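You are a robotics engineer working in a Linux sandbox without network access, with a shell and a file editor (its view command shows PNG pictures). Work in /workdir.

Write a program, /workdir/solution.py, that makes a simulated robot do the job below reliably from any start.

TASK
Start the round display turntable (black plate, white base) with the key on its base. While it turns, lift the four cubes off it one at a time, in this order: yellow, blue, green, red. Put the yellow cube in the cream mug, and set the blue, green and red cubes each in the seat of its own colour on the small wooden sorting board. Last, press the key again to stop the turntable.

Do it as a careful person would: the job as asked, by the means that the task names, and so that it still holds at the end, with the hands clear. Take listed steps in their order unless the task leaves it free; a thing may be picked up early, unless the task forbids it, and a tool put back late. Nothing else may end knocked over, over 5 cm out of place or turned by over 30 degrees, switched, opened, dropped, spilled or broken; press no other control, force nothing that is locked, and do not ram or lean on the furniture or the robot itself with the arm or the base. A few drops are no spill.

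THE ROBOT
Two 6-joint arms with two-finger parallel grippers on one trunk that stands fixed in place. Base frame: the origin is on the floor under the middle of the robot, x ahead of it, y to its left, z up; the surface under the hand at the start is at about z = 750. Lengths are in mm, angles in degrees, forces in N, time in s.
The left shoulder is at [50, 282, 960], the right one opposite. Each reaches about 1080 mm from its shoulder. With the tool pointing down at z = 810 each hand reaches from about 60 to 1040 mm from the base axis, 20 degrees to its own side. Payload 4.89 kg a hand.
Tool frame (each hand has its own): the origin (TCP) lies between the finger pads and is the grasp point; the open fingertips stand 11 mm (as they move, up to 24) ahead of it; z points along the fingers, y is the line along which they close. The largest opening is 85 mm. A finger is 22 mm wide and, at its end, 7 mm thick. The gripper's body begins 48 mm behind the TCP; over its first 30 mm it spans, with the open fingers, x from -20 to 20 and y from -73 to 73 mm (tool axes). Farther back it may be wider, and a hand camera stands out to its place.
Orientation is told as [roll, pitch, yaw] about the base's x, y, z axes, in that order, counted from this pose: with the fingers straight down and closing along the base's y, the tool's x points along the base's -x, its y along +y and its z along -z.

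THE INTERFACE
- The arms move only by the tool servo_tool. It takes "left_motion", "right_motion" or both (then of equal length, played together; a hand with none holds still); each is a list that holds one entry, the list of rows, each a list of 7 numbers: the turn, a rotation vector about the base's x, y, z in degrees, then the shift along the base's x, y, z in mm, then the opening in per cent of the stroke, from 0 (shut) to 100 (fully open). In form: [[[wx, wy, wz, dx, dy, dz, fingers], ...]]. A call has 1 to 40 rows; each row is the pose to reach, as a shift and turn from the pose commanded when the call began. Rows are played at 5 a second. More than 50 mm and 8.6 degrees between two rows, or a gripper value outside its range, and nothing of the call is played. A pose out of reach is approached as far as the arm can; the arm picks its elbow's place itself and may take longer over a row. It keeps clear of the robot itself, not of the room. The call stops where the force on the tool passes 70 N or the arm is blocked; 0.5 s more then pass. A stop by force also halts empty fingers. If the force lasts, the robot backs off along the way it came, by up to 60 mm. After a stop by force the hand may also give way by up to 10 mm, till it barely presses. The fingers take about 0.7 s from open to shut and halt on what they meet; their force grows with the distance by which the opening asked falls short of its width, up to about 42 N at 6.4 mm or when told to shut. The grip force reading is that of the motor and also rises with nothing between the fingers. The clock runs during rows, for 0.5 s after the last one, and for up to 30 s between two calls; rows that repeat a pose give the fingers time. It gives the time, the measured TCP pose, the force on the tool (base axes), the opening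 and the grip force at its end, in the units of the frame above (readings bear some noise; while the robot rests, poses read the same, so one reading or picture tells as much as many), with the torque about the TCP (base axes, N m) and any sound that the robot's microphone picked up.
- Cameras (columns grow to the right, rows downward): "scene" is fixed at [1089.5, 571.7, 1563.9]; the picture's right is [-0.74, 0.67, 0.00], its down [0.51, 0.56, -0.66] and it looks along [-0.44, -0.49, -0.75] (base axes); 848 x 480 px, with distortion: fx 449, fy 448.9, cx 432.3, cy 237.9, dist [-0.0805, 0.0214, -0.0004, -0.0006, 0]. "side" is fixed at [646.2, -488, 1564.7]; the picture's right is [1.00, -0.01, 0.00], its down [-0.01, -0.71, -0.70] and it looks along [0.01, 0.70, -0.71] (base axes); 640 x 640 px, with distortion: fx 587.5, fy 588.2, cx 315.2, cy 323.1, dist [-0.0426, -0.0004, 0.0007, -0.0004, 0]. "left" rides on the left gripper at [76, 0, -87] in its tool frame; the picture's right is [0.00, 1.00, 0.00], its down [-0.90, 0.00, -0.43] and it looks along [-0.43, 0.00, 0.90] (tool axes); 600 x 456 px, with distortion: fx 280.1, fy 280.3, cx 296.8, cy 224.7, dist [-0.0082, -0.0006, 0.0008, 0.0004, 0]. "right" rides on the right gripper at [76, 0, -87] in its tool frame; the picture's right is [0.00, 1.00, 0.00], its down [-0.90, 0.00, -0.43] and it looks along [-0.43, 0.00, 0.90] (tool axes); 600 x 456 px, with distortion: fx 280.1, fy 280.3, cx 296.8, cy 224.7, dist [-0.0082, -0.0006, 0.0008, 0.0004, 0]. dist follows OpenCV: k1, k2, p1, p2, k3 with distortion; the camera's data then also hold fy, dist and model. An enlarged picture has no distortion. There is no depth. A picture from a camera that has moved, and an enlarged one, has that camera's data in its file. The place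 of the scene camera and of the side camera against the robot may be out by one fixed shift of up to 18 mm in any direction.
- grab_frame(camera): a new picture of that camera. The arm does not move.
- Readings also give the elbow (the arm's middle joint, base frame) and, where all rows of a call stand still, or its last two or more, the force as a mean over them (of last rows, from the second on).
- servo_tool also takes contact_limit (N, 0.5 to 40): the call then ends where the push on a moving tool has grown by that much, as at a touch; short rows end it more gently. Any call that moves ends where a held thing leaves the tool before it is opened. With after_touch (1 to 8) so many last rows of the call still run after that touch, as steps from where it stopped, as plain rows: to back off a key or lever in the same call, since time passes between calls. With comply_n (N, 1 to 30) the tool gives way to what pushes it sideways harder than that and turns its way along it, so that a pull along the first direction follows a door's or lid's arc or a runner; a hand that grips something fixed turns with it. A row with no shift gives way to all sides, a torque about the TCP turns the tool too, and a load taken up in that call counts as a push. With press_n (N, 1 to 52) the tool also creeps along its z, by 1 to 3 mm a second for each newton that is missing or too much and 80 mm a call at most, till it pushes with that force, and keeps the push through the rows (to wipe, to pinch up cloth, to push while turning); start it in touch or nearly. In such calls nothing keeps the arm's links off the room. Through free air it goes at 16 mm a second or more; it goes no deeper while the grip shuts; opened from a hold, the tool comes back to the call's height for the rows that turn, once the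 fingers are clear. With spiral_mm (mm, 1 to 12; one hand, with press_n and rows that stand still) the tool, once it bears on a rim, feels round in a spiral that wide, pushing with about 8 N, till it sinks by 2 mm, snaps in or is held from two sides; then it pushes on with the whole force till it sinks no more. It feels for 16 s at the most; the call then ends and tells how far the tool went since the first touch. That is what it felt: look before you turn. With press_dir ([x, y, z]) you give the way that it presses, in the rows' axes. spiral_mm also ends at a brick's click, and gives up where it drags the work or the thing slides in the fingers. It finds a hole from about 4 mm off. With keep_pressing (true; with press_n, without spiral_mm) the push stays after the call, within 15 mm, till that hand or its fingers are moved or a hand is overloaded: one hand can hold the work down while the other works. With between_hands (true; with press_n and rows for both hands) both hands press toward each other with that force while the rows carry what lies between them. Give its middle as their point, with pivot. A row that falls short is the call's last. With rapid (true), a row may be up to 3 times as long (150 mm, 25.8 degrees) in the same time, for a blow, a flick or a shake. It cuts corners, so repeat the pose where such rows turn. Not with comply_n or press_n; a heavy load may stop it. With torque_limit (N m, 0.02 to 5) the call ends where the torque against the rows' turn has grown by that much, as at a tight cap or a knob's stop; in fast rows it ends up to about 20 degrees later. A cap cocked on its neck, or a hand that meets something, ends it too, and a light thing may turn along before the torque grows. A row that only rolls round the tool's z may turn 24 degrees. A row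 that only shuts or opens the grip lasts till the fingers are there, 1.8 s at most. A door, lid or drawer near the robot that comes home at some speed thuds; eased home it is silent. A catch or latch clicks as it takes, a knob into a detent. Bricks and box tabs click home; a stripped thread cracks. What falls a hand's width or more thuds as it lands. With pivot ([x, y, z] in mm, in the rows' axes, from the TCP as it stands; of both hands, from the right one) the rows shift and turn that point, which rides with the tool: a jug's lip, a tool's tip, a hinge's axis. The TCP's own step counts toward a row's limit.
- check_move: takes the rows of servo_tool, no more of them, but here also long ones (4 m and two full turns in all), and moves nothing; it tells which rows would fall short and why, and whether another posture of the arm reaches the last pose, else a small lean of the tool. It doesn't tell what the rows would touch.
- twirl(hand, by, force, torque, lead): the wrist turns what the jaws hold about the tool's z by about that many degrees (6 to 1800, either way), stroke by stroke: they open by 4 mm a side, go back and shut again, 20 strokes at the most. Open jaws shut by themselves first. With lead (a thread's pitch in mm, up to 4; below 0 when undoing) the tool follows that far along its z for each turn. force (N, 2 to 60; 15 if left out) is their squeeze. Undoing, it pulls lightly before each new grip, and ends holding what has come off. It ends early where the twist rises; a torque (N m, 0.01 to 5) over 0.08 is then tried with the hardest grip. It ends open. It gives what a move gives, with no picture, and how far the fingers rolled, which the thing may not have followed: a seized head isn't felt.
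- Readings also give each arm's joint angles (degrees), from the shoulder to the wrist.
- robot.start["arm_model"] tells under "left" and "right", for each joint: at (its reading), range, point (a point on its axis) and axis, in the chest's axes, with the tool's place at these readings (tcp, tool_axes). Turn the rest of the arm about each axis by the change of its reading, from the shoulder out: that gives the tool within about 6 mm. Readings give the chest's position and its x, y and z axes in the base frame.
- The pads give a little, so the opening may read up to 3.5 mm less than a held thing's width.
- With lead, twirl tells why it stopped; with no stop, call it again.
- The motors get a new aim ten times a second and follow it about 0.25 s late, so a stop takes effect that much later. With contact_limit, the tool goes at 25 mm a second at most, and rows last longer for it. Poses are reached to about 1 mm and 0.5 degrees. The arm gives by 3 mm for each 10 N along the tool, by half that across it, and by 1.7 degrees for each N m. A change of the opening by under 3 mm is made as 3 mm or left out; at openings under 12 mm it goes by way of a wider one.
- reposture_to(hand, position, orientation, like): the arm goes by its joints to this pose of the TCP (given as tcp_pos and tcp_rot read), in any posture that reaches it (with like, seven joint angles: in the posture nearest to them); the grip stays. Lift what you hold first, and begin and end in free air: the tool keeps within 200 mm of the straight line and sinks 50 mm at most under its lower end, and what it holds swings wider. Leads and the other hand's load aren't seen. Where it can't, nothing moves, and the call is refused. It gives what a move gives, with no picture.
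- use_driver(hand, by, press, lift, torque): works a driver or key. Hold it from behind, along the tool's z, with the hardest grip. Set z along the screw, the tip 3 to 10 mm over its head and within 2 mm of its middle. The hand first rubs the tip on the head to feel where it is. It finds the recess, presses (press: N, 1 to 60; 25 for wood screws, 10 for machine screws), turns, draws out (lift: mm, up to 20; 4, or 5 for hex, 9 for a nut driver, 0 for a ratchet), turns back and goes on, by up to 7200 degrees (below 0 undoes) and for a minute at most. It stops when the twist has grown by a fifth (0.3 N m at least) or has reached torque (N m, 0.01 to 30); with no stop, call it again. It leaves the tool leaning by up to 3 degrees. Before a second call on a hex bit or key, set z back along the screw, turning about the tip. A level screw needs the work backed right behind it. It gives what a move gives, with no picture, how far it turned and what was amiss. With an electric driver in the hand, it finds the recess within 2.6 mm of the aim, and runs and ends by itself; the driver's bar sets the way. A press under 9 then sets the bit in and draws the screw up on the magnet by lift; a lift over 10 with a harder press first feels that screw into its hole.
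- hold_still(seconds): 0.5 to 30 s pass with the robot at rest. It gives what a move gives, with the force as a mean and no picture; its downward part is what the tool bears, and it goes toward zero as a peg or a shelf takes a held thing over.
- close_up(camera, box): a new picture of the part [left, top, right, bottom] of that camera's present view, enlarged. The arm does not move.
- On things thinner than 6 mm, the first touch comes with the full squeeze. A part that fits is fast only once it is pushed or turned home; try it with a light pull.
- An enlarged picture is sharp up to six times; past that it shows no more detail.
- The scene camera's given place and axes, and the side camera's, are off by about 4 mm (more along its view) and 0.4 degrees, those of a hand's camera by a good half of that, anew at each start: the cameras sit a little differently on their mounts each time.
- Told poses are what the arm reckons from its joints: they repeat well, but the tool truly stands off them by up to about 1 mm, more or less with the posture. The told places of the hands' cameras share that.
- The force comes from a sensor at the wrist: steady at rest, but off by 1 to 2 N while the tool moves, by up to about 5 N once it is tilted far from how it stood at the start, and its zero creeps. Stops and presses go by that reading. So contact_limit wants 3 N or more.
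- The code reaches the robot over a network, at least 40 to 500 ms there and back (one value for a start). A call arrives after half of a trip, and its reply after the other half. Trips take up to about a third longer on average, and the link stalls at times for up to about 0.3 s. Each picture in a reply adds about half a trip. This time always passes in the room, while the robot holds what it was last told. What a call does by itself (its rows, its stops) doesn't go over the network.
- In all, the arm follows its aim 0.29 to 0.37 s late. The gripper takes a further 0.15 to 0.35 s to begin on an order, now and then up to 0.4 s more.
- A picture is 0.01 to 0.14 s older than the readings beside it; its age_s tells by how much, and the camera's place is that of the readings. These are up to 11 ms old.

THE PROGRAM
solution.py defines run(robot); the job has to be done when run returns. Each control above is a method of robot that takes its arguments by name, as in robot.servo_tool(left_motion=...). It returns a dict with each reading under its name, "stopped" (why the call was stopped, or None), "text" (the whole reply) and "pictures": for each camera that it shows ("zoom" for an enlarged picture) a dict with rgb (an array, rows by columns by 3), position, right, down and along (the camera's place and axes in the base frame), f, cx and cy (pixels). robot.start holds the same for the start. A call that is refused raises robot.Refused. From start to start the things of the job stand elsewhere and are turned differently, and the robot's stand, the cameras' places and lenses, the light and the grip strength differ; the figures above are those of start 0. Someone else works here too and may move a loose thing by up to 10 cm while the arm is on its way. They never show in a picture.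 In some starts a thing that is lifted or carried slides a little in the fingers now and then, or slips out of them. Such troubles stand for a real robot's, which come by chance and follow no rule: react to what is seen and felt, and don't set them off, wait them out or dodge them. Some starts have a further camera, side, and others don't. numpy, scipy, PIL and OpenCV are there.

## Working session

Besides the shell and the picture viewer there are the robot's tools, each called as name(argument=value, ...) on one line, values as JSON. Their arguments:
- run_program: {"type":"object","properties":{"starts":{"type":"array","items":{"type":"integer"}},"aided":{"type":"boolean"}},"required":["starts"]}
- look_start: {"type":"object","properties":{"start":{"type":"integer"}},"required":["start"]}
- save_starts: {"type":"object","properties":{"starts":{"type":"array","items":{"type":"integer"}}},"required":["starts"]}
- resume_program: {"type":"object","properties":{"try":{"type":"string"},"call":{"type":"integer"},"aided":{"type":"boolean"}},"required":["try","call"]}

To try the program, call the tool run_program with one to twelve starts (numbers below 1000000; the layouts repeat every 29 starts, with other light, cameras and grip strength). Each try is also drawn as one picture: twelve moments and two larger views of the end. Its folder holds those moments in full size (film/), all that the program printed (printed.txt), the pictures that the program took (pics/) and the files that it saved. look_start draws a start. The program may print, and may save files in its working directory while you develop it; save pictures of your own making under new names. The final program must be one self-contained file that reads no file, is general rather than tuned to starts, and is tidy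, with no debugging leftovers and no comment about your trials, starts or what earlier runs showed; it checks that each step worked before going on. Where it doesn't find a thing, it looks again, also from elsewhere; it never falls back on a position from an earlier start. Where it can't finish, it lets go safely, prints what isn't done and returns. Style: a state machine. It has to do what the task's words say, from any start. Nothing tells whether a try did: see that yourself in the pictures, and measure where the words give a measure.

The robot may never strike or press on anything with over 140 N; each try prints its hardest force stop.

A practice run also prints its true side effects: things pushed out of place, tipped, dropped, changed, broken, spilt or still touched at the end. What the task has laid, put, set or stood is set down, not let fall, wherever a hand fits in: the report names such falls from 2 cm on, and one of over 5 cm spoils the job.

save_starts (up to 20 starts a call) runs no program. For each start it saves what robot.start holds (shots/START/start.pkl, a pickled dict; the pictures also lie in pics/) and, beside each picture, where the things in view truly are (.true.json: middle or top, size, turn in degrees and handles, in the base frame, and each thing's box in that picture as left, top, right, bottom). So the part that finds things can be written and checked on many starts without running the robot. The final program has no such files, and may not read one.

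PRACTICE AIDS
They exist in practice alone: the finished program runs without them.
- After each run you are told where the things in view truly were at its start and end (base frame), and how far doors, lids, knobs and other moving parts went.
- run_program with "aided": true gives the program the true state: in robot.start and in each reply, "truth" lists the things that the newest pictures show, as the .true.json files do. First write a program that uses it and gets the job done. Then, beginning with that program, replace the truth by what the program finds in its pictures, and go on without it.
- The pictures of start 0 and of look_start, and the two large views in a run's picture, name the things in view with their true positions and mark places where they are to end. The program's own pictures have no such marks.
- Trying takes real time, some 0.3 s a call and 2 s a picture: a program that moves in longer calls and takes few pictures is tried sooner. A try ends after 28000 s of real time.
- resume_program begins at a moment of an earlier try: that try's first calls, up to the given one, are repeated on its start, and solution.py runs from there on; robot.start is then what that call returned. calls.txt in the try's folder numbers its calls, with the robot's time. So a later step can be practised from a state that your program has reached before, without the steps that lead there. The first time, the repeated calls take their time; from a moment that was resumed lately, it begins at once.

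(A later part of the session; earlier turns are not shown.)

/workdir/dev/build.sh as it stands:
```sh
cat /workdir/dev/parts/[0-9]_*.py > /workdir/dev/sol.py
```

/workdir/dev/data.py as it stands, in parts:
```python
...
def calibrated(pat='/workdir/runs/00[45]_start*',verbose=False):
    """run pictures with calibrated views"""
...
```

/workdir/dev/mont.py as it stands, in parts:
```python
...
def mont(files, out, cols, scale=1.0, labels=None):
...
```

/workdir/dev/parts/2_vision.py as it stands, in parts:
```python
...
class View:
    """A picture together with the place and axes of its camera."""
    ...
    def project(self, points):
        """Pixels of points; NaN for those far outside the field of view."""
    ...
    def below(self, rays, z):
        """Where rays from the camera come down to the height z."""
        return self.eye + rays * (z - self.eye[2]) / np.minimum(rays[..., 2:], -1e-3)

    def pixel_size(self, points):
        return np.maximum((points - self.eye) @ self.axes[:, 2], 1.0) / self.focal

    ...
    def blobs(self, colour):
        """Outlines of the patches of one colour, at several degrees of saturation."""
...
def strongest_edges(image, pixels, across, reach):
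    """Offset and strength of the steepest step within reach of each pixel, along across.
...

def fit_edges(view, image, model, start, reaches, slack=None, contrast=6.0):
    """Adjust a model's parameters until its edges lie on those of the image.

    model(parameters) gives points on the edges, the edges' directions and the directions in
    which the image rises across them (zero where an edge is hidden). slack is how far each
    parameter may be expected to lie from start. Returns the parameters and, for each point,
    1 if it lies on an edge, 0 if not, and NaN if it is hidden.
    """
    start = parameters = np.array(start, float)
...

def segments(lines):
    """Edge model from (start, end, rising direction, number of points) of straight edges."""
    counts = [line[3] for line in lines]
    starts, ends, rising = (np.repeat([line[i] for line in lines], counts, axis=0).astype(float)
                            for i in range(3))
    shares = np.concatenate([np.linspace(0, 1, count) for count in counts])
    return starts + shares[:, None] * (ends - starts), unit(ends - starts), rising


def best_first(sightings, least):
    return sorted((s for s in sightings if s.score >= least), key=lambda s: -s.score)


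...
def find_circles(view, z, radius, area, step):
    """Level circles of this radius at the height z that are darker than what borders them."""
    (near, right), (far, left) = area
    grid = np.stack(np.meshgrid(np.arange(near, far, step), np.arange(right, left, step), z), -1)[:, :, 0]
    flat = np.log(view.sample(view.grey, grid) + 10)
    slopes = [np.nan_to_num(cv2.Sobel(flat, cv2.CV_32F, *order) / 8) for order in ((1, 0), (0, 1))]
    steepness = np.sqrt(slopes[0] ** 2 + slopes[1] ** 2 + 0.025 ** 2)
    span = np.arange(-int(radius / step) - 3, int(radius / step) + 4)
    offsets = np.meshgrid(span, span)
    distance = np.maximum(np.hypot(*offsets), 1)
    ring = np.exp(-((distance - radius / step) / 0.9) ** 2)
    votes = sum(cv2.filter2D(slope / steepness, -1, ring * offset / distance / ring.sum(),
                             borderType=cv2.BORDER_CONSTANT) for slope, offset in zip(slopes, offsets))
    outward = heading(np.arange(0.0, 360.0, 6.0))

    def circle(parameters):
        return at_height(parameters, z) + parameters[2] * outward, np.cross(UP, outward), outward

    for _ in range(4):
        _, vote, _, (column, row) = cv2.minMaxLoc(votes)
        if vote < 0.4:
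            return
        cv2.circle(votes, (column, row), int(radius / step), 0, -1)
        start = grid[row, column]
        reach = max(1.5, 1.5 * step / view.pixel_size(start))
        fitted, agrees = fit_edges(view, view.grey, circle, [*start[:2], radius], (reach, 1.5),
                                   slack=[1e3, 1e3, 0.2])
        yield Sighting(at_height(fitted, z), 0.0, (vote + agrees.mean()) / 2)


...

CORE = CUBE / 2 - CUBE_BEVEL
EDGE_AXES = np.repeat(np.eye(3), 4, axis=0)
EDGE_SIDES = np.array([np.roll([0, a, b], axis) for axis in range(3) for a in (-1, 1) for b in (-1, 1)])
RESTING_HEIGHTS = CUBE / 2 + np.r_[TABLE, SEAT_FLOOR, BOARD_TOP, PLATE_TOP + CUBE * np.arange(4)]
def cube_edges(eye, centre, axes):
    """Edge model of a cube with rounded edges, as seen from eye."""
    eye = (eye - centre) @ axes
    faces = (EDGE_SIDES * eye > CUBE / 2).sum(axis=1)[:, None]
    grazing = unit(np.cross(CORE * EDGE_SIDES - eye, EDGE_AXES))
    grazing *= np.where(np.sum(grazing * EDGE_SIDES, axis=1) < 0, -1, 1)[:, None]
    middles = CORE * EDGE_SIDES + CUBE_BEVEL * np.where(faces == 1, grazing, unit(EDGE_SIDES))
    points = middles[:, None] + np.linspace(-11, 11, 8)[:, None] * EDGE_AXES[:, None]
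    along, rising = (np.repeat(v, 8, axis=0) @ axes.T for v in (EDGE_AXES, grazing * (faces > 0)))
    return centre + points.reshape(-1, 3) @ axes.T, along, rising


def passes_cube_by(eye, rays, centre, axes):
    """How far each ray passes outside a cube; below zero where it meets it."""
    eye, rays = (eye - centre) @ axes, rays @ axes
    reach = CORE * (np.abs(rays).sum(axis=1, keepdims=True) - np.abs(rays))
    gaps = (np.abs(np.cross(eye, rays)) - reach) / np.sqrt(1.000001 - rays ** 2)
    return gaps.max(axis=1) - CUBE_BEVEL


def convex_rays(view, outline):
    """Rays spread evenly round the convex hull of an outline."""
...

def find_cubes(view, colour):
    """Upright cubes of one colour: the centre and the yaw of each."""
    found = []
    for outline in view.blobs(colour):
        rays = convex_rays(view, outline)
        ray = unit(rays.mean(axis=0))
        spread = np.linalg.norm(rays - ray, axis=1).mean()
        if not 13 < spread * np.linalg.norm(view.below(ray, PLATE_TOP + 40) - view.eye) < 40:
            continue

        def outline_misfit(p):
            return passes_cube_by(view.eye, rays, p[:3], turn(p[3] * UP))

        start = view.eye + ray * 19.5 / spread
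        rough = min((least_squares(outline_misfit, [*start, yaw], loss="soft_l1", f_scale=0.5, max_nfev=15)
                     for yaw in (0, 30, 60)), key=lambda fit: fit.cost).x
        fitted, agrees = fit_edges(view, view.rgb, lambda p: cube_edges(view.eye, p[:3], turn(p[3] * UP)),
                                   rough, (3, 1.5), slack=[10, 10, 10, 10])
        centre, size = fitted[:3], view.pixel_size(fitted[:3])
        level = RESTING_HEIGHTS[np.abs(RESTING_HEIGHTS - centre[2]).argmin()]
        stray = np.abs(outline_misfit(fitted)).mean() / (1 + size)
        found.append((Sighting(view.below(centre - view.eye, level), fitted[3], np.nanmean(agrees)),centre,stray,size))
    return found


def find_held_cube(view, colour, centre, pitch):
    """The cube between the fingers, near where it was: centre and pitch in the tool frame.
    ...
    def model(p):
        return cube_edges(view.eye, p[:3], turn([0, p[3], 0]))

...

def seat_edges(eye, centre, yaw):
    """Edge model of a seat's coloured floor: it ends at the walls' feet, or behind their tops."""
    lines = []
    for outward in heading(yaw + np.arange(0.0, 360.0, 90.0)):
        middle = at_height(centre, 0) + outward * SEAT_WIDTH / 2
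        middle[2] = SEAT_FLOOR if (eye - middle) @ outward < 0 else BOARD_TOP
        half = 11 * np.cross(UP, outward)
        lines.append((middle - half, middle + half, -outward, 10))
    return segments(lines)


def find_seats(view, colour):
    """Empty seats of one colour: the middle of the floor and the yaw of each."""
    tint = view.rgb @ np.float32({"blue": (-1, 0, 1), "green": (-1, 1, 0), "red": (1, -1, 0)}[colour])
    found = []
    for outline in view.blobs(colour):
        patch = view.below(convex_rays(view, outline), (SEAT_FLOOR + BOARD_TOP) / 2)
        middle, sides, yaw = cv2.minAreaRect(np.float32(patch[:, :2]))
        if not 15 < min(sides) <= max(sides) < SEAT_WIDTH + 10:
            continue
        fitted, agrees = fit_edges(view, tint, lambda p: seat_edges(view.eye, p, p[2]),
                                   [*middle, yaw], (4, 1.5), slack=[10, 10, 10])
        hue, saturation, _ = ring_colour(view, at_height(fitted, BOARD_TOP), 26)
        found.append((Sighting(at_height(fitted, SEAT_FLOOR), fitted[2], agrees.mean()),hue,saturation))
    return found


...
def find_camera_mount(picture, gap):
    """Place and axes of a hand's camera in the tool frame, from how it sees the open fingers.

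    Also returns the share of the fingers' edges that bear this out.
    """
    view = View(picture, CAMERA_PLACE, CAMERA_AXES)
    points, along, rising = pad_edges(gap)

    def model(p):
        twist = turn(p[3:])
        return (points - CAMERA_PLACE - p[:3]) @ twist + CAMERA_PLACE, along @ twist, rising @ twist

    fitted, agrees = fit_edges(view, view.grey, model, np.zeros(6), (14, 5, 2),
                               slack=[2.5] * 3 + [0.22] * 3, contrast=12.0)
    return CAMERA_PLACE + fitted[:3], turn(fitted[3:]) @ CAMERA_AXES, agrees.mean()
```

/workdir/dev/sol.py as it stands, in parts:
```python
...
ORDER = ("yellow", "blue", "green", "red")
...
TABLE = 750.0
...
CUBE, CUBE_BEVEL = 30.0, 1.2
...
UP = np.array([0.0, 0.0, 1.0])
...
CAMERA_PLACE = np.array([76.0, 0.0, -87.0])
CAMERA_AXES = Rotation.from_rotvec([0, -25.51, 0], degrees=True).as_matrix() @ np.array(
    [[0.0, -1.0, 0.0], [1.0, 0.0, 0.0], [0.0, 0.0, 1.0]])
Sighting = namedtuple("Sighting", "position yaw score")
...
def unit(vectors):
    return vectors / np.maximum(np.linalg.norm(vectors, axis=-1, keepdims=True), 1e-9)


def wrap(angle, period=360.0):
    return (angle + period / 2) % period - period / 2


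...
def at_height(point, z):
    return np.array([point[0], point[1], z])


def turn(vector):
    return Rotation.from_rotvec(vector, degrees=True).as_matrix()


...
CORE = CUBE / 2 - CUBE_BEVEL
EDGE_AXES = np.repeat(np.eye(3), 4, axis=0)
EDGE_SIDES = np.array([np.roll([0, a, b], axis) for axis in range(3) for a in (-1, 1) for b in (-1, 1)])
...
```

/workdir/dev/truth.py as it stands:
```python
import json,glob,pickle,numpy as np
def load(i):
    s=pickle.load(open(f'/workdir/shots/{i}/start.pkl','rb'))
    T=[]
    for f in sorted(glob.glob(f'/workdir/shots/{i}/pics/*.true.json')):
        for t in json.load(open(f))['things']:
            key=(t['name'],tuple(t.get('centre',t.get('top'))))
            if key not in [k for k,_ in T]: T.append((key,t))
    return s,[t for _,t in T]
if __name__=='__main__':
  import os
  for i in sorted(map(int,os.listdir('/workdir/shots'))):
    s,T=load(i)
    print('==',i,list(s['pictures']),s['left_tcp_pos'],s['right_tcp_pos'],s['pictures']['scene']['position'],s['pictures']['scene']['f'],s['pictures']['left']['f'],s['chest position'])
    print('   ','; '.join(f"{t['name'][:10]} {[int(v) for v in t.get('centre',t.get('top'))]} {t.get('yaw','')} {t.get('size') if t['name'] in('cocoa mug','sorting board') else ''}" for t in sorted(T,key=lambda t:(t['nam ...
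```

```bash
cd /workdir/dev; sleep 2; cat > t_held.py <<'E'
from data import *; from sol import *
import time
np.set_printoptions(suppress=True,precision=1)
for e in calibrated():
    v=e['view']; tag=e['tag']; cubes=[t for t in e['now'] if t['name']=='cube']; p,R=e['tool']
    if tag.startswith(('held_','seat_')) or tag=='mug_held':
        col='yellow' if tag=='mug_held' else tag.split('_')[1]
        t=min(cubes,key=lambda t:np.linalg.norm(t['centre']-p-R[:,2]*22)); off=R.T@(t['centre']-p)
        t0=time.time(); F=find_held_cube(View(e['pic'],*e['mount'][:2]),col,np.array([0,0,21.]),0.); dt=time.time()-t0
        s=max(F,key=lambda s:s.score)
        out=f"{e['src']} {tag} {dt:.2f}s true{off} err{s.position-off} pitch {s.yaw:.1f} tooltilt {np.degrees(np.arccos(-R[2,2])):.0f} ctilt {t['tilt']} sc {[round(float(s.score),2) for s in F]}"
        if tag.startswith('seat_'):
            ts=[t for t in e['now'] if t['name'].startswith(col+' seat')]
            if ts:
              for s,hue,sat in find_seats(v,col):
                out+=f"\n        seat {s.position-ts[0]['top']} yaw {wrap(s.yaw-ts[0]['yaw'],90):.1f} sc {s.score:.2f} hue {hue:.0f} sat {sat:.2f}"
        print(out)
E
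python t_held.py
```

```text
0 held_yellow 0.25s true[ 1.6 -0.4 24.6] err[-1.2  0.4  1.5] pitch 2.2 tooltilt 0 ctilt 1 sc [0.79, 0.79, 0.77, 0.66]
0 mug_held 0.23s true[ 1.4 -0.1 24. ] err[-1.1 -0.1  2.2] pitch 1.7 tooltilt 10 ctilt 10 sc [0.73, 0.86, 0.86, 0.71]
0 held_blue 0.21s true[ 0.5 -0.5 20.4] err[-0.1  0.5  0.7] pitch -2.0 tooltilt 0 ctilt 0 sc [0.75, 0.82, 0.68, 0.68]
0 seat_blue 0.24s true[ 0.1 -0.5 20.7] err[-1.   0.4  1.7] pitch 2.0 tooltilt 0 ctilt 0 sc [0.91, 0.91, 0.61, 0.39]
        seat [0.2 0.1 0. ] yaw -0.3 sc 0.75 hue 22 sat 0.33
        seat [0.2 0.1 0. ] yaw -0.3 sc 0.75 hue 22 sat 0.33
0 held_green 0.24s true[ 0.6  0.1 20.9] err[-0.8  0.1  1.3] pitch 2.2 tooltilt 0 ctilt 0 sc [0.88, 0.84, 0.84, 0.61]
0 seat_green 0.24s true[ 0.4  0.4 20.5] err[-0.9 -0.4  2. ] pitch 1.8 tooltilt 1 ctilt 0 sc [0.89, 0.91, 0.61, 0.59]
        seat [ 0.  -0.2  0. ] yaw 0.1 sc 0.75 hue 34 sat 0.42
0 held_red 0.23s true[ 0.  -0.5 21. ] err[-0.7  0.3  1.6] pitch 2.5 tooltilt 0 ctilt 0 sc [0.86, 0.8, 0.79, 0.8]
0 seat_red 0.28s true[ 0.   0.3 21.6] err[-0.8 -0.4  1.2] pitch 2.6 tooltilt 0 ctilt 0 sc [0.82, 0.73, 0.71, 0.52]
        seat [ 0.9 -0.2  0. ] yaw -0.4 sc 0.50 hue 30 sat 0.44
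1 held_yellow 0.23s true[ 1.1 -0.1 24.3] err[-0.8  0.2  1.2] pitch 2.7 tooltilt 0 ctilt 0 sc [0.79, 0.79, 0.66, 0.68]
1 mug_held 0.19s true[ 1.3  0.6 24.2] err[-1.3 -0.6  1.7] pitch -0.1 tooltilt 16 ctilt 16 sc [0.45, 0.88, 0.88, 0.82]
1 held_blue 0.23s true[-0.4 -0.1 21.6] err[-0.6  0.1  0.9] pitch 0.1 tooltilt 0 ctilt 0 sc [0.88, 0.91, 0.52, 0.38]
1 seat_blue 0.23s true[-0.7 -0.1 21.8] err[-1.   0.2  1.2] pitch 2.2 tooltilt 0 ctilt 0 sc [0.77, 0.73, 0.57, 0.54]
        seat [-0.1 -0.2  0. ] yaw 0.0 sc 0.75 hue 31 sat 0.29
        seat [-0.1 -0.2  0. ] yaw -0.0 sc 0.75 hue 31 sat 0.29
1 held_green 0.23s true[ 0.2 -0.1 21.7] err[-0.7  0.3  1.2] pitch 2.0 tooltilt 0 ctilt 0 sc [0.91, 0.91, 0.88, 0.23]
1 seat_green 0.19s true[ 0.3 -0.4 21.8] err[-1.   0.5  1.3] pitch 2.2 tooltilt 0 ctilt 0 sc [0.89, 0.93, 0.55, 0.54]
        seat [-0.2  0.1  0. ] yaw -0.2 sc 0.97 hue 34 sat 0.34
        seat [-0.2  0.1  0. ] yaw -0.2 sc 0.97 hue 34 sat 0.34
1 held_red 0.22s true[ 1.5 -0.1 21.5] err[-1.5 -0.   1.4] pitch 2.4 tooltilt 0 ctilt 0 sc [0.82, 0.82, 0.77, 0.79]
1 seat_red 0.22s true[ 1.3 -0.3 21. ] err[-1.5  0.2  2. ] pitch 2.0 tooltilt 0 ctilt 0 sc [0.91, 0.91, 0.61, 0.59]
        seat [0.3 0.2 0. ] yaw -0.5 sc 0.60 hue 32 sat 0.37
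        seat [-1.  -1.1  0. ] yaw -0.4 sc 0.60 hue 32 sat 0.37
14 held_yellow 0.25s true[-0.1  0.1 23.8] err[-1.  -0.3  2.2] pitch 3.0 tooltilt 0 ctilt 0 sc [0.75, 0.75, 0.68, 0.7]
14 mug_held 0.25s true[-0.3  0.6 24. ] err[-1.2 -0.4  2.5] pitch 2.8 tooltilt 4 ctilt 4 sc [0.8, 0.8, 0.8, 0.45]
14 held_blue 0.19s true[-0.6 -0.5 21.2] err[-0.9  0.3  2. ] pitch -1.5 tooltilt 0 ctilt 0 sc [0.66, 0.7, 0.55, 0.55]
14 seat_blue 0.20s true[-0.6  0.1 21.3] err[-1.6 -0.1  2.7] pitch 0.1 tooltilt 0 ctilt 0 sc [0.71, 0.71, 0.62, 0.66]
        seat [ 0.3 -0.1  0. ] yaw -0.1 sc 0.75 hue 35 sat 0.40
        seat [ 0.3 -0.1  0. ] yaw -0.1 sc 0.75 hue 35 sat 0.40
14 held_green 0.23s true[-0.4 -0.2 21.1] err[-1.3  0.   2.5] pitch 2.7 tooltilt 0 ctilt 1 sc [0.75, 0.7, 0.7, 0.71]
14 seat_green 0.21s true[ 0.1  0.  21.1] err[-1.6 -0.   2.2] pitch -0.1 tooltilt 0 ctilt 0 sc [0.71, 0.71, 0.62, 0.45]
        seat [-0.7  1.1  0. ] yaw -0.3 sc 0.50 hue 34 sat 0.42
        seat [ 0.5 -0.2  0. ] yaw -0.5 sc 0.50 hue 34 sat 0.41
14 held_red 0.27s true[-1.6  0.  20.9] err[-0.6  0.1  2. ] pitch 2.9 tooltilt 0 ctilt 0 sc [0.91, 0.84, 0.66, 0.68]
14 seat_red 0.24s true[-0.6 -0.2 20.9] err[-1.7  0.2  6.1] pitch 6.5 tooltilt 0 ctilt 1 sc [0.75, 0.8, 0.62, 0.66]
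        seat [0.1 1.1 0. ] yaw 0.1 sc 0.50 hue 32 sat 0.44
        seat [0.1 1.1 0. ] yaw 0.1 sc 0.50 hue 32 sat 0.44
18 held_yellow 0.20s true[-0.1 -0.2 24.6] err[-0.3  0.2  0.8] pitch 1.9 tooltilt 0 ctilt 0 sc [0.57, 0.75, 0.62, 0.61]
18 mug_held 0.31s true[-0.1 -0.1 24.7] err[-0.5  0.3  0.9] pitch 2.2 tooltilt 0 ctilt 1 sc [0.84, 0.84, 0.52, 0.39]
18 held_blue 0.19s true[-0.2  0.2 21.8] err[-0.2 -0.   0.4] pitch -1.7 tooltilt 0 ctilt 0 sc [0.86, 0.86, 0.57, 0.57]
18 seat_blue 0.25s true[-1.1  0.2 21.4] err[ 0.1 -0.2  1.3] pitch -0.1 tooltilt 0 ctilt 0 sc [0.82, 0.82, 0.71, 0.52]
        seat [-0.1  0.   0. ] yaw 0.1 sc 0.95 hue 33 sat 0.34
        seat [-0.1  0.   0. ] yaw 0.1 sc 0.95 hue 33 sat 0.34
18 held_green 0.21s true[-0.1  0.4 21.2] err[-0.5 -0.2  1.5] pitch 2.0 tooltilt 0 ctilt 0 sc [0.79, 0.79, 0.55, 0.54]
18 seat_green 0.32s true[-0.   0.5 21.6] err[-0.1 -0.6  0.7] pitch -0.7 tooltilt 0 ctilt 0 sc [0.75, 0.8, 0.73, 0.54]
        seat [-0.1  0.   0. ] yaw 0.2 sc 0.88 hue 36 sat 0.36
        seat [-0.1  0.   0. ] yaw 0.2 sc 0.88 hue 36 sat 0.36
18 held_red 0.23s true[-0.6 -0.3 20.7] err[-0.4  0.4  1.2] pitch 2.0 tooltilt 0 ctilt 0 sc [0.91, 0.71, 0.54, 0.23]
18 seat_red 0.23s true[-0.5  0.5 22.7] err[-0.7 -0.5  1. ] pitch 2.3 tooltilt 0 ctilt 0 sc [0.89, 0.88, 0.66, 0.57]
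        seat [ 0.  -1.2  0. ] yaw -0.1 sc 0.75 hue 31 sat 0.39
        seat [0.  0.4 0. ] yaw 0.4 sc 0.75 hue 31 sat 0.40
22 held_yellow 0.21s true[-0.4 -0.  24. ] err[-0.9 -0.1  3.5] pitch 2.3 tooltilt 24 ctilt 1 sc [0.5, 0.59, 0.59, 0.55]
22 mug_held 0.23s true[ 0.2 -0.2 24.5] err[-1.6  0.1  3.1] pitch 3.0 tooltilt 21 ctilt 3 sc [0.54, 0.62, 0.62, 0.54]
22 held_blue 0.18s true[ 0.1  0.5 21.5] err[-0.6 -0.5  0.3] pitch 0.1 tooltilt 0 ctilt 0 sc [0.79, 0.79, 0.48, 0.48]
22 seat_blue 0.23s true[-0.2 -0.1 21. ] err[-1.3  0.   1.9] pitch 2.5 tooltilt 0 ctilt 0 sc [0.71, 0.71, 0.71, 0.48]
        seat [ 5.1 -5.   0. ] yaw -0.5 sc 0.55 hue 34 sat 0.33
        seat [-0.1  0.2  0. ] yaw 0.1 sc 1.00 hue 35 sat 0.36
22 held_green 0.20s true[-0.6  0.9 21.8] err[-0.2 -0.9 -0.1] pitch 0.4 tooltilt 0 ctilt 0 sc [0.8, 0.8, 0.41, 0.43]
22 seat_green 0.23s true[-0.3  0.3 21.3] err[-0.6 -0.4  5.5] pitch 8.2 tooltilt 0 ctilt 0 sc [0.71, 0.75, 0.73, 0.73]
        seat [-0.2  0.2  0. ] yaw 0.4 sc 0.68 hue 36 sat 0.38
        seat [-0.2  0.2  0. ] yaw 0.4 sc 0.68 hue 36 sat 0.38
22 held_red 0.19s true[ 0.1 -0.1 21.6] err[-0.1 -0.   0. ] pitch 0.0 tooltilt 0 ctilt 0 sc [0.84, 0.84, 0.45, 0.48]
22 seat_red 0.20s true[ 0.9  0.3 21. ] err[-1.3 -0.5  1.2] pitch 0.2 tooltilt 0 ctilt 0 sc [0.75, 0.75, 0.61, 0.61]
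        seat [ 0.7 -0.5  0. ] yaw 0.9 sc 0.50 hue 34 sat 0.40
        seat [ 0.7 -0.5  0. ] yaw 0.8 sc 0.50 hue 34 sat 0.40
4 held_yellow 0.18s true[-1.   1.  25.1] err[ 1.  -1.1  0. ] pitch 0.5 tooltilt 0 ctilt 0 sc [0.68, 0.68, 0.7, 0.38]
4 mug_held 0.17s true[-0.8  1.1 24.5] err[ 0.1 -1.   1.5] pitch 0.8 tooltilt 36 ctilt 36 sc [0.75, 0.75, 0.73, 0.55]
4 held_blue 0.25s true[-0.7  0.3 20.9] err[ 0.5 -0.4  0.6] pitch 0.2 tooltilt 0 ctilt 0 sc [0.77, 0.68, 0.46, 0.54]
4 seat_blue 0.21s true[-0.3  0.2 21.5] err[-1.3 -0.1  5.7] pitch 5.7 tooltilt 0 ctilt 0 sc [0.77, 0.8, 0.66, 0.66]
        seat [20.8 36.6  0. ] yaw 0.4 sc 0.30 hue 223 sat 0.43
        seat [-0.7  0.3  0. ] yaw -0.2 sc 0.82 hue 31 sat 0.44
4 held_green 0.22s true[ 0.8  0.8 21.6] err[ 0.4 -0.9  0.3] pitch -0.1 tooltilt 0 ctilt 0 sc [0.77, 0.79, 0.43, 0.57]
4 seat_green 0.18s true[ 1.3  0.1 21.3] err[-1.1 -0.2  1.9] pitch 2.8 tooltilt 0 ctilt 1 sc [0.71, 0.71, 0.68, 0.57]
        seat [-0.6  0.   0. ] yaw -0.2 sc 0.75 hue 31 sat 0.45
        seat [-0.6  0.   0. ] yaw -0.2 sc 0.75 hue 31 sat 0.45
4 held_red 0.20s true[-0.1  0.2 21.1] err[ 0.3 -0.2  0.9] pitch -0.4 tooltilt 0 ctilt 0 sc [0.77, 0.77, 0.61, 0.5]
4 seat_red 0.18s true[ 0.5 -0.  21.1] err[-1.5  0.2  2.9] pitch 0.8 tooltilt 0 ctilt 0 sc [0.7, 0.7, 0.64, 0.57]
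        seat [-1.5  0.5  0. ] yaw 0.5 sc 0.50 hue 31 sat 0.47
        seat [-1.5  0.5  0. ] yaw 0.6 sc 0.50 hue 31 sat 0.47
6 held_yellow 0.20s true[-0.1  0.3 23.6] err[-0.1 -0.   1.4] pitch 2.8 tooltilt 0 ctilt 0 sc [0.75, 0.75, 0.73, 0.5]
6 mug_held 0.22s true[-0.2  0.9 23.6] err[-0.2 -0.8  2. ] pitch 2.7 tooltilt 0 ctilt 0 sc [0.79, 0.79, 0.71, 0.59]
6 held_blue 0.22s true[-0.1 -0.1 21.2] err[-0.5 -0.4  2. ] pitch 2.3 tooltilt 0 ctilt 0 sc [0.79, 0.8, 0.7, 0.64]
6 seat_blue 0.19s true[-0.2 -0.2 21.8] err[-0.4  0.1  1.4] pitch 2.6 tooltilt 0 ctilt 0 sc [0.73, 0.7, 0.71, 0.62]
        seat [-0.2 -0.9  0. ] yaw -0.3 sc 1.00 hue 31 sat 0.34
6 held_green 0.26s true[ 0.4  0.5 20.7] err[-0.9 -0.5  1.3] pitch 2.6 tooltilt 0 ctilt 0 sc [0.75, 0.77, 0.52, 0.45]
6 seat_green 0.18s true[ 0.2  0.5 21.1] err[-1.2 -0.5  1.6] pitch 2.6 tooltilt 0 ctilt 0 sc [0.71, 0.71, 0.64, 0.59]
        seat [-0.3 -0.6  0. ] yaw 1.6 sc 0.95 hue 32 sat 0.35
        seat [-0.1 -0.5  0. ] yaw 0.2 sc 0.88 hue 32 sat 0.36
6 held_red 0.19s true[ 1.3  0.1 20.7] err[-0.6 -0.3  0.7] pitch 0.7 tooltilt 0 ctilt 0 sc [0.8, 0.8, 0.66, 0.52]
6 seat_red 0.27s true[ 1.   0.4 20.8] err[-0.8 -0.5  1.1] pitch 3.0 tooltilt 0 ctilt 0 sc [0.75, 0.71, 0.68, 0.71]
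        seat [-0.9 -0.2  0. ] yaw 0.3 sc 0.60 hue 31 sat 0.38
        seat [-0.9 -0.2  0. ] yaw 0.3 sc 0.60 hue 31 sat 0.38
```

```bash
cd /workdir/dev; cat > t_held2.py <<'E'
from data import *; from sol import *; from mont import mont
ims=[]
for e in calibrated():
    tag=e['tag']; cubes=[t for t in e['now'] if t['name']=='cube']; p,R=e['tool']
    if (e['src'],tag) in [(0,'held_yellow'),(0,'held_blue'),(14,'seat_red'),(14,'held_green'),(22,'seat_green'),(4,'seat_blue'),(22,'held_yellow'),(18,'held_red'),(6,'held_blue'),(1,'mug_held')]:
        t=min(cubes,key=lambda t:np.linalg.norm(t['centre']-p-R[:,2]*22)); off=R.T@(t['centre']-p); off[1]=0
        v=View(e['pic'],*e['mount'][:2]); P,_,N=cube_edges(v.eye,off,np.eye(3)); uv=v.project(P[N.any(1)])
        x0,y0,k=235,205,3
        im=cv2.resize(e['pic']['rgb'][y0:y0+135,x0:x0+124,::-1],None,fx=k,fy=k,interpolation=cv2.INTER_CUBIC)
        im=np.clip(im*1.4,0,255).astype('u1')
        for u in uv: cv2.circle(im,tuple(np.round((u-[x0,y0]+.5)*k-.5).astype(int)),1,(255,0,255),-1)
        ims.append(im)
mont(ims,'a.png',5)
E
python t_held2.py
```

```text
(no output)
```

View /workdir/dev/a.png

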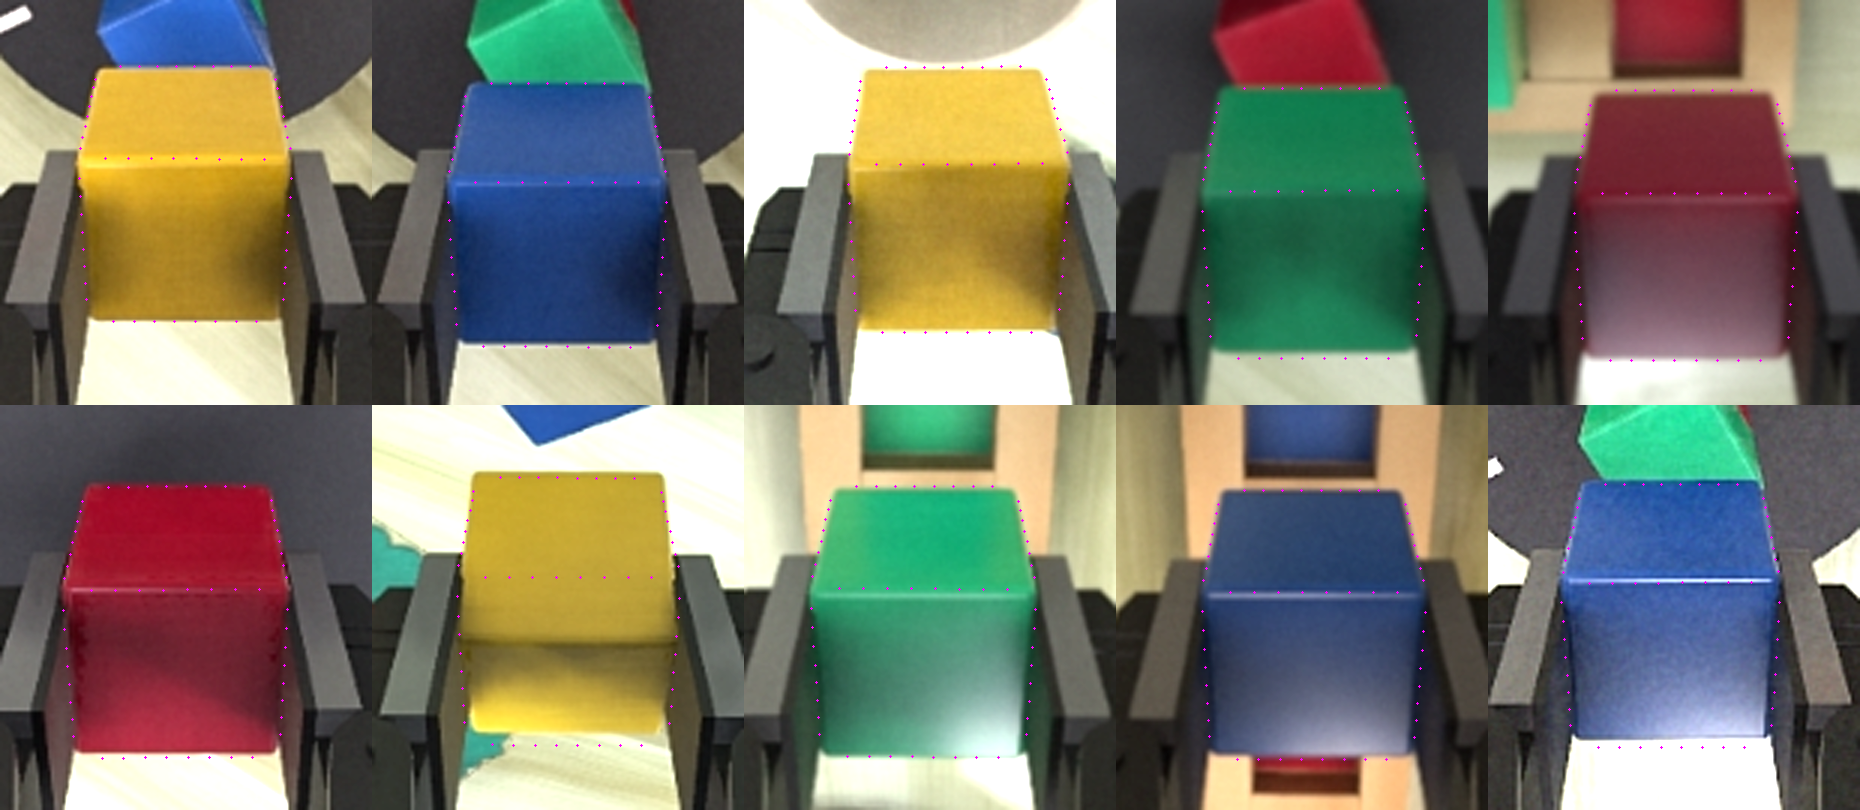

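```bash
cd /workdir/dev; cat > t_held3.py <<'E'
from data import *; import sol; from sol import *
np.set_printoptions(suppress=True,precision=2)
D=[]
for e in calibrated():
    tag=e['tag']; cubes=[t for t in e['now'] if t['name']=='cube']; p,R=e['tool']
    if tag.startswith(('held_','seat_')) or tag=='mug_held':
        t=min(cubes,key=lambda t:np.linalg.norm(t['centre']-p-R[:,2]*22)); off=R.T@(t['centre']-p)
        D.append((View(e['pic'],*e['mount'][:2]),off,-22. if e['src']==22 and tag in('held_yellow','mug_held') else 0.,tag))
def edges(eye,centre,axes,shrink,inner):
    eye = (eye - centre) @ axes
    faces = (EDGE_SIDES * eye > CUBE / 2).sum(axis=1)[:, None]
    grazing = unit(np.cross(CORE * EDGE_SIDES - eye, EDGE_AXES))
    grazing *= np.where(np.sum(grazing * EDGE_SIDES, axis=1) < 0, -1, 1)[:, None]
    middles = CORE * EDGE_SIDES + (CUBE_BEVEL-shrink) * np.where(faces == 1, grazing, unit(EDGE_SIDES))
    points = middles[:, None] + np.linspace(-11, 11, 8)[:, None] * EDGE_AXES[:, None]
    along, rising = (np.repeat(v, 8, axis=0) @ axes.T for v in (EDGE_AXES, grazing * ((faces > 0) if inner else faces==1)))
    return centre + points.reshape(-1, 3) @ axes.T, along, rising
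for name,shrink,inner,img,slack in [('base',0,1,'rgb',[5,1,5,3]),('noinner',0,0,'rgb',[5,1,5,3]),('noinner p.3',0,0,'rgb',[5,1,5,.3]),('sh.25 p.3',.25,0,'rgb',[5,1,5,.3]),('sh.25 p1',.25,0,'rgb',[5,1,5,1]),('sh.25 inner p.3',.25,1,'rgb',[5,1,5,.3]),('lin',0,0,'lin',[5,1,5,.3]),('sh.25 p.3 z.5',.25,0,'rgb',[5,1,.3,.3])]:
    E=[]
    for v,off,pitch,tag in D:
        im=v.rgb if img=='rgb' else (255*(v.rgb/255)**2.2*1.5).astype('f4')
        z0=24.2 if tag in('held_yellow','mug_held') else 21.3
        f,a=fit_edges(v,im,lambda p:edges(v.eye,p[:3],turn([0,p[3],0]),shrink,inner),[0,0,z0,pitch],(6,3,1.5),slack=slack)
        E.append([*(f[:3]-off),f[3]-pitch,np.nanmean(a)])
    E=np.array(E); print(f'{name:16}','mean',E.mean(0),'sd',E.std(0),'max',np.abs(E).max(0)[:4],'minscore',E[:,4].min().round(2))
E
python t_held3.py
```

```text
base             mean [-0.76 -0.14  1.48  2.41  0.79] sd [0.6  0.4  0.75 4.37 0.08] max [ 1.78  1.15  3.46 24.61] minscore 0.61
noinner          mean [-0.59 -0.14  1.33  1.65  0.78] sd [0.8  0.4  0.88 4.88 0.08] max [ 2.55  1.19  3.46 24.61] minscore 0.6
noinner p.3      mean [-0.49 -0.14  1.23  1.07  0.78] sd [0.67 0.39 0.81 4.53 0.07] max [ 1.73  1.21  3.64 24.87] minscore 0.65
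sh.25 p.3        mean [ 0.55 -0.16 -0.21  0.8   0.78] sd [0.68 0.4  0.74 4.16 0.07] max [ 2.19  1.24  1.53 23.7 ] minscore 0.67
sh.25 p1         mean [ 0.5  -0.16 -0.15  1.08  0.79] sd [0.73 0.39 0.8  4.43 0.08] max [ 2.11  1.26  1.65 24.38] minscore 0.62
sh.25 inner p.3  mean [ 0.25 -0.14  0.07  2.31  0.79] sd [0.61 0.4  0.71 3.9  0.08] max [ 2.    1.11  1.79 23.7 ] minscore 0.61
lin              mean [-0.27 -0.14  0.99  1.01  0.69] sd [0.52 0.4  1.03 4.85 0.04] max [ 1.63  1.12  7.   27.36] minscore 0.62
sh.25 p.3 z.5    mean [ 0.5  -0.16 -0.07  0.96  0.78] sd [0.62 0.41 0.92 4.32 0.08] max [ 2.14  1.26  4.36 24.18] minscore 0.65
```

```bash
cd /workdir/dev/parts; python - <<'E'
s=open('2_vision.py').read()
a=s.index('def fit_edges('); b=s.index('def segments(')
s=s[:a]+'''def solve(misfit, guess, expected, slack, scale):
    """Least squares that discounts misfits beyond scale and leans toward the expected values.

    slack is how far each parameter is likely to lie from its expected value.
    """
    def residuals(parameters):
        errors = misfit(parameters)
        tamed = np.sign(errors) * scale * np.sqrt(np.log1p((errors / scale) ** 2))
        return np.r_[tamed, 0.3 * (parameters - expected) / slack]

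    return least_squares(residuals, guess, max_nfev=20, xtol=1e-5, ftol=1e-4)


def fit_edges(view, image, model, start, slack, reaches, contrast=6.0):
    """Adjust a model's parameters until its edges lie on those of the image.

    model(parameters) gives points on the edges, the edges' directions and the directions in
    which the image rises across them (zero where an edge is hidden). Returns the parameters
    and the share of the points that then lie on an edge.
    """
    start = parameters = np.array(start, float)
    for reach in reaches:
        points, along, rising = model(parameters)
        shown = rising.any(axis=1)
        pixels = view.project(points)
        across = unit(view.project(points + along) - pixels)[:, ::-1] * [1, -1]
        across *= np.sign(np.sum(across * (view.project(points + rising) - pixels), axis=1))[:, None]
        offsets, strengths = strongest_edges(image, pixels, across, reach)
        used = shown & (strengths > contrast)
        if used.sum() < 2 * len(start):
            return parameters, 0.0
        rays = view.rays((pixels + offsets[:, None] * across)[used])
        size = view.pixel_size(points[used])

        def misfit(trial):
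            points, along, _ = model(trial)
            normals = unit(np.cross(rays, along[used]))
            return np.sum(normals * (points[used] - view.eye), axis=1) / size

        parameters = solve(misfit, parameters, start, np.array(slack), reach / 6).x
    return parameters, np.sum(np.abs(misfit(parameters)) < 0.8) / shown.sum()


'''+s[b:]
s=s.replace('''        fitted, agrees = fit_edges(view, view.grey, circle, [*start[:2], radius], (reach, 1.5),
                                   slack=[1e3, 1e3, 0.2])
        yield Sighting(at_height(fitted, z), 0.0, (vote + agrees.mean()) / 2)''','''        fitted, share = fit_edges(view, view.grey, circle, [*start[:2], radius], [10, 10, 0.1], (reach, 1.5))
        yield Sighting(at_height(fitted, z), 0.0, (vote + share) / 2)''')
s=s.replace("CORE * EDGE_SIDES + CUBE_BEVEL * np.where","CORE * EDGE_SIDES + (CUBE_BEVEL - OUTLINE_LOSS) * np.where")
s=s.replace("CORE = CUBE / 2 - CUBE_BEVEL\n","CORE = CUBE / 2 - CUBE_BEVEL\nOUTLINE_LOSS = 0.18  # a rounded edge fades out this far inside the true outline\n")
a=s.index('def find_cubes('); b=s.index('def seat_edges(')
s=s[:a]+'''def fit_cube(view, rays, starts, slack, axis):
    """The cube that best explains an outline: its centre and its turn about the given axis."""
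    def stray(p):
        return passes_cube_by(view.eye, rays, p[:3], turn(p[3] * axis))

    def edges(p):
        return cube_edges(view.eye, p[:3], turn(p[3] * axis))

    fits = [solve(stray, start, start, np.array(slack), 0.7) for start in starts]
    rough = min(fits, key=lambda fit: fit.cost).x
    fitted, share = fit_edges(view, view.rgb, edges, rough, slack, (4, 1.5))
    on_outline = np.abs(stray(fitted)) < 0.7 + 1.3 * view.pixel_size(fitted[:3])
    return Sighting(fitted[:3], fitted[3], (share + on_outline.mean()) / 2)


def find_cubes(view, colour):
    """Upright cubes of one colour that rest on something: the centre and the yaw of each."""
    found = []
    for outline in view.blobs(colour):
        rays = convex_rays(view, outline)
        ray = unit(rays.mean(axis=0))
        distance = 0.65 * CUBE / np.linalg.norm(rays - ray, axis=1).mean()
        guess = view.eye + distance * ray
        if TABLE - 0.25 * distance < guess[2] < RESTING_HEIGHTS.max() + 0.15 * distance:
            cube = fit_cube(view, rays, [np.r_[guess, yaw] for yaw in (0, 30, 60)], [20, 20, 20, 30], UP)
            misses = np.abs(RESTING_HEIGHTS - cube.position[2])
            if misses.min() < 12 + 0.0001 * distance ** 2:
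                centre = view.below(cube.position - view.eye, RESTING_HEIGHTS[misses.argmin()])
                found.append(cube._replace(position=centre))
    return best_first(found, 0.0)


def find_held_cube(view, colour, centre, pitch):
    """The cube between the fingers, near where it was, in a view placed in the tool frame.

    The sighting holds its centre and, as yaw, its turn about the line of the grip.
    """
    starts = [np.r_[centre, pitch + swing] for swing in (0, -30, 30)]
    pixel = tuple(view.project(centre))
    found = [fit_cube(view, convex_rays(view, outline), starts, [5, 0.3, 5, 5], np.array([0, 1, 0]))
             for outline in view.blobs(colour)
             if cv2.contourArea(outline) > 900 and cv2.pointPolygonTest(outline, pixel, True) > -25]
    return best_first(found, 0.0)


'''+s[b:]
s=s.replace('''        fitted, agrees = fit_edges(view, tint, lambda p: seat_edges(view.eye, p, p[2]),
                                   [*middle, yaw], (4, 1.5), slack=[10, 10, 10])''','''        fitted, share = fit_edges(view, tint, lambda p: seat_edges(view.eye, p, p[2]),
                                  [*middle, yaw], [10, 10, 10], (4, 1.5))''').replace("fitted[2], agrees.mean()),hue","fitted[2], share),hue")
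s=s.replace('''    fitted, agrees = fit_edges(view, view.grey, model, np.zeros(6), (14, 5, 2),
                               slack=[2.5] * 3 + [0.22] * 3, contrast=12.0)
    return CAMERA_PLACE + fitted[:3], turn(fitted[3:]) @ CAMERA_AXES, agrees.mean()''','''    fitted, share = fit_edges(view, view.grey, model, np.zeros(6), [2.5] * 3 + [0.22] * 3, (14, 5, 2), 12.0)
    return CAMERA_PLACE + fitted[:3], turn(fitted[3:]) @ CAMERA_AXES, share''')
open('2_vision.py','w').write(s)
E
cd ..; sh build.sh
cat > t_cube.py <<'E'
from data import *; from sol import *
import time
np.set_printoptions(suppress=True,precision=1)
E=[]
for e in calibrated():
    v=e['view']; tag=e['tag']; cubes=[t for t in e['now'] if t['name']=='cube']; p,R=e['tool']
    if tag.startswith(('cube_','seated_')):
      for col in ORDER[ORDER.index(tag.split('_')[1]):] if tag.startswith('seated') else [tag.split('_')[1]]:
        t0=time.time(); F=find_cubes(v,col); dt=time.time()-t0
        out=[]
        for s in F:
            t=min(cubes,key=lambda t:np.linalg.norm(t['centre']-s.position))
            if np.linalg.norm(t['centre']-s.position)<15: out.append(f"OK d{s.position-t['centre']} yaw{wrap(s.yaw-t['yaw'],90):.1f} sc{s.score:.2f}")
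            else: out.append(f"xx z{s.position[2]:.0f} sc{s.score:.2f}")
        if tag.startswith('seated') or F[0].score<.8 or 'xx' in ''.join(out): print(e['src'],tag,col,f'{dt:.2f}s',' | '.join(out[:3]))
    if tag.startswith(('held_','seat_')) or tag=='mug_held':
        col='yellow' if tag=='mug_held' else tag.split('_')[1]
        t=min(cubes,key=lambda t:np.linalg.norm(t['centre']-p-R[:,2]*22)); off=R.T@(t['centre']-p)
        F=find_held_cube(View(e['pic'],*e['mount'][:2]),col,np.array([3,0,15.]),0.)
        if not F: print('no held',e['src'],tag); continue
        s=F[0]; E.append([*(s.position-off),wrap(s.yaw,90),s.score])
        if np.abs(E[-1][:3]).max()>1.5 or s.score<.7 or abs(E[-1][3])>4: print('   held',e['src'],tag,np.array(E[-1][:4]),round(s.score,2))
E=np.array(E); np.set_printoptions(precision=2); print(E.mean(0),E.std(0))
E
python t_cube.py
```

```text
0 seated_blue blue 0.15s OK d[ 5.6 -5.7 -6. ] yaw22.0 sc0.33
0 seated_blue green 0.19s 
0 seated_blue red 0.16s 
0 cube_green green 0.30s OK d[0.1 0.2 0. ] yaw-0.9 sc0.87 | OK d[0.1 0.2 0. ] yaw-0.9 sc0.81 | xx z765 sc0.53
0 seated_green green 0.23s OK d[ 5.1 -4.  -6. ] yaw12.9 sc0.34 | OK d[ 6.1 -4.6 -6. ] yaw19.1 sc0.34
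0 seated_green red 0.17s 
0 cube_red red 0.29s OK d[0.3 0.3 0. ] yaw-1.8 sc0.91 | OK d[0.3 0.3 0. ] yaw-1.8 sc0.91 | xx z765 sc0.55
0 seated_red red 0.17s OK d[ 5.4 -5.1 -6. ] yaw16.5 sc0.41 | OK d[ 5.9 -5.5 -6. ] yaw16.1 sc0.40
1 cube_blue blue 0.20s OK d[0.6 0.1 0. ] yaw-1.0 sc0.97 | OK d[0.6 0.1 0. ] yaw-1.0 sc0.97 | xx z862 sc0.35
1 seated_blue blue 0.19s 
1 seated_blue green 0.18s 
1 seated_blue red 0.16s 
1 cube_green green 0.37s OK d[-0.5  0.1  0. ] yaw0.4 sc0.93 | OK d[-0.5  0.1  0. ] yaw0.4 sc0.87 | xx z765 sc0.45
1 seated_green green 0.13s OK d[ 5.8 -5.2 -6. ] yaw15.1 sc0.39 | OK d[ 3.5 -3.3 -6. ] yaw-9.0 sc0.38
1 seated_green red 0.16s 
1 seated_red red 0.19s OK d[ 2.7 -4.5 -6. ] yaw-17.1 sc0.38 | OK d[ 3. -5. -6.] yaw-18.3 sc0.36
14 cube_yellow yellow 0.14s OK d[-0.5  0.5  0. ] yaw-0.2 sc0.78 | OK d[-0.5  0.5  0. ] yaw-0.2 sc0.53
   held 14 mug_held [-0.7 -0.5  1.7  3.6] 0.85
   held 14 held_blue [ 0.8  0.3 -0.1 -4.9] 0.84
   held 14 seat_blue [  1.7   0.3   1.8 -38.8] 0.53
14 seated_blue blue 0.16s 
14 seated_blue green 0.08s 
14 seated_blue red 0.17s 
14 cube_green green 0.20s OK d[-0.4 -0.5  0. ] yaw-0.4 sc0.94 | OK d[-0.4 -0.5  0. ] yaw-0.4 sc0.77 | xx z765 sc0.49
   held 14 seat_green [  5.    0.5  -6.2 -41. ] 0.57
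14 seated_green green 0.16s OK d[ 4.7 -4.7 -6. ] yaw12.8 sc0.34
14 seated_green red 0.15s 
14 cube_red red 0.30s OK d[ 0.8 -0.4  0. ] yaw-1.3 sc0.90 | OK d[ 0.8 -0.4  0. ] yaw-1.3 sc0.88 | xx z765 sc0.55
   held 14 seat_red [  4.2   0.7  -4.8 -42.3] 0.55
14 seated_red red 0.17s OK d[ 4.8 -3.3 -6. ] yaw11.4 sc0.40 | OK d[ 6.5 -5.6 -6. ] yaw20.5 sc0.34
   held 18 held_yellow [ 1.6  0.3 -1.3 -2.4] 0.75
   held 18 seat_blue [-0.1 -0.2  4.1 -5.7] 0.71
18 seated_blue blue 0.16s OK d[-0.8 -0.2  0. ] yaw0.1 sc0.87 | OK d[ 7.9 -0.1  0. ] yaw2.9 sc0.47
18 seated_blue green 0.15s 
18 seated_blue red 0.14s 
   held 18 seat_green [  0.9  -0.6   2.6 -11.1] 0.65
18 seated_green green 0.19s OK d[10.5  0.   0. ] yaw-0.4 sc0.56 | OK d[10.5  0.   0. ] yaw-0.3 sc0.56
18 seated_green red 0.16s 
18 seated_red red 0.16s OK d[5.  0.2 0. ] yaw0.0 sc0.51 | OK d[ 1.7 -0.3 10. ] yaw-1.7 sc0.48
22 cube_yellow yellow 0.26s OK d[ 0.9 -0.6  0. ] yaw-1.8 sc0.96 | xx z892 sc0.68 | OK d[ 0.9 -0.6  0. ] yaw-1.7 sc0.67
   held 22 held_yellow [  2.1   0.    1.4 -42.6] 0.59
   held 22 mug_held [-0.4  0.3 -0.5 24.4] 0.9
   held 22 held_blue [ 1.1 -0.5 -1.7 -4.3] 0.74
22 seated_blue blue 0.14s OK d[ 4.9  6.4 -6. ] yaw-22.1 sc0.35 | OK d[ 4.2  5.3 -6. ] yaw-18.6 sc0.33
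22 seated_blue green 0.22s 
22 seated_blue red 0.24s xx z832 sc0.32 | xx z862 sc0.30
22 cube_green green 0.31s OK d[ 1.1 -0.6  0. ] yaw-0.8 sc0.91 | OK d[ 1.1 -0.6  0. ] yaw-0.8 sc0.91 | xx z892 sc0.30
   held 22 held_green [ 1.2 -0.9 -1.7 -2.7] 0.8
   held 22 seat_green [-1.1 -0.4 -0.3 16.6] 0.7
22 seated_green green 0.34s OK d[ 4.6  5.  -6. ] yaw-13.3 sc0.40 | xx z892 sc0.34 | OK d[ 4.6  4.5 -6. ] yaw-13.3 sc0.34
22 seated_green red 0.43s xx z765 sc0.16 | xx z765 sc0.15
22 cube_red red 0.59s OK d[-0.2 -0.7  0. ] yaw-1.3 sc0.92 | OK d[-0.2 -0.7  0. ] yaw-1.3 sc0.92 | xx z862 sc0.40
   held 22 seat_red [-1.3 -0.4 -0.3 21.5] 0.7
22 seated_red red 0.25s OK d[ 4.9  4.6 -6. ] yaw20.2 sc0.36 | OK d[ 5.1  5.  -6. ] yaw-19.2 sc0.35 | xx z892 sc0.24
   held 4 held_yellow [ 2.8 -1.1 -1.  -6.7] 0.73
   held 4 mug_held [ 1.5 -1.  -0.3 -2.2] 0.76
   held 4 held_blue [  0.6  -0.3   5.  -41. ] 0.6
   held 4 seat_blue [  0.1  -0.1   5.2 -39.3] 0.66
4 seated_blue blue 0.13s OK d[ 4.1  5.3 -6. ] yaw-19.9 sc0.32
4 seated_blue green 0.15s xx z781 sc0.23
4 seated_blue red 0.19s 
   held 4 seat_green [ 0.4 -0.1 -0.7 34.2] 0.63
4 seated_green green 0.21s xx z771 sc0.16
4 seated_green red 0.17s 
   held 4 held_red [ 2.   0.2 -3.4 30.3] 0.73
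   held 4 seat_red [-0.7  0.5 -3.6 37.3] 0.62
4 seated_red red 0.17s OK d[ 4.   3.8 -6. ] yaw-11.2 sc0.41 | OK d[ 4.   3.8 -6. ] yaw-11.2 sc0.41
6 seated_blue blue 0.16s OK d[ 5.5  5.7 -6. ] yaw19.2 sc0.41
6 seated_blue green 0.08s 
6 seated_blue red 0.09s 
   held 6 seat_green [ 1.3 -0.8 -4.1 27. ] 0.75
6 seated_green green 0.17s OK d[ 5.5  5.2 -6. ] yaw-16.0 sc0.43
6 seated_green red 0.17s 
6 cube_red red 0.23s OK d[-0.3 -0.4  0. ] yaw-0.3 sc0.98 | OK d[-0.3 -0.4  0. ] yaw-0.3 sc0.97 | xx z802 sc0.46
6 seated_red red 0.14s OK d[ 4.9  3.4 -6. ] yaw18.7 sc0.43 | OK d[ 5.4  3.8 -6. ] yaw18.8 sc0.42
[ 0.57 -0.11 -0.08 -1.33  0.79] [ 1.11  0.43  1.93 16.85  0.12]
```

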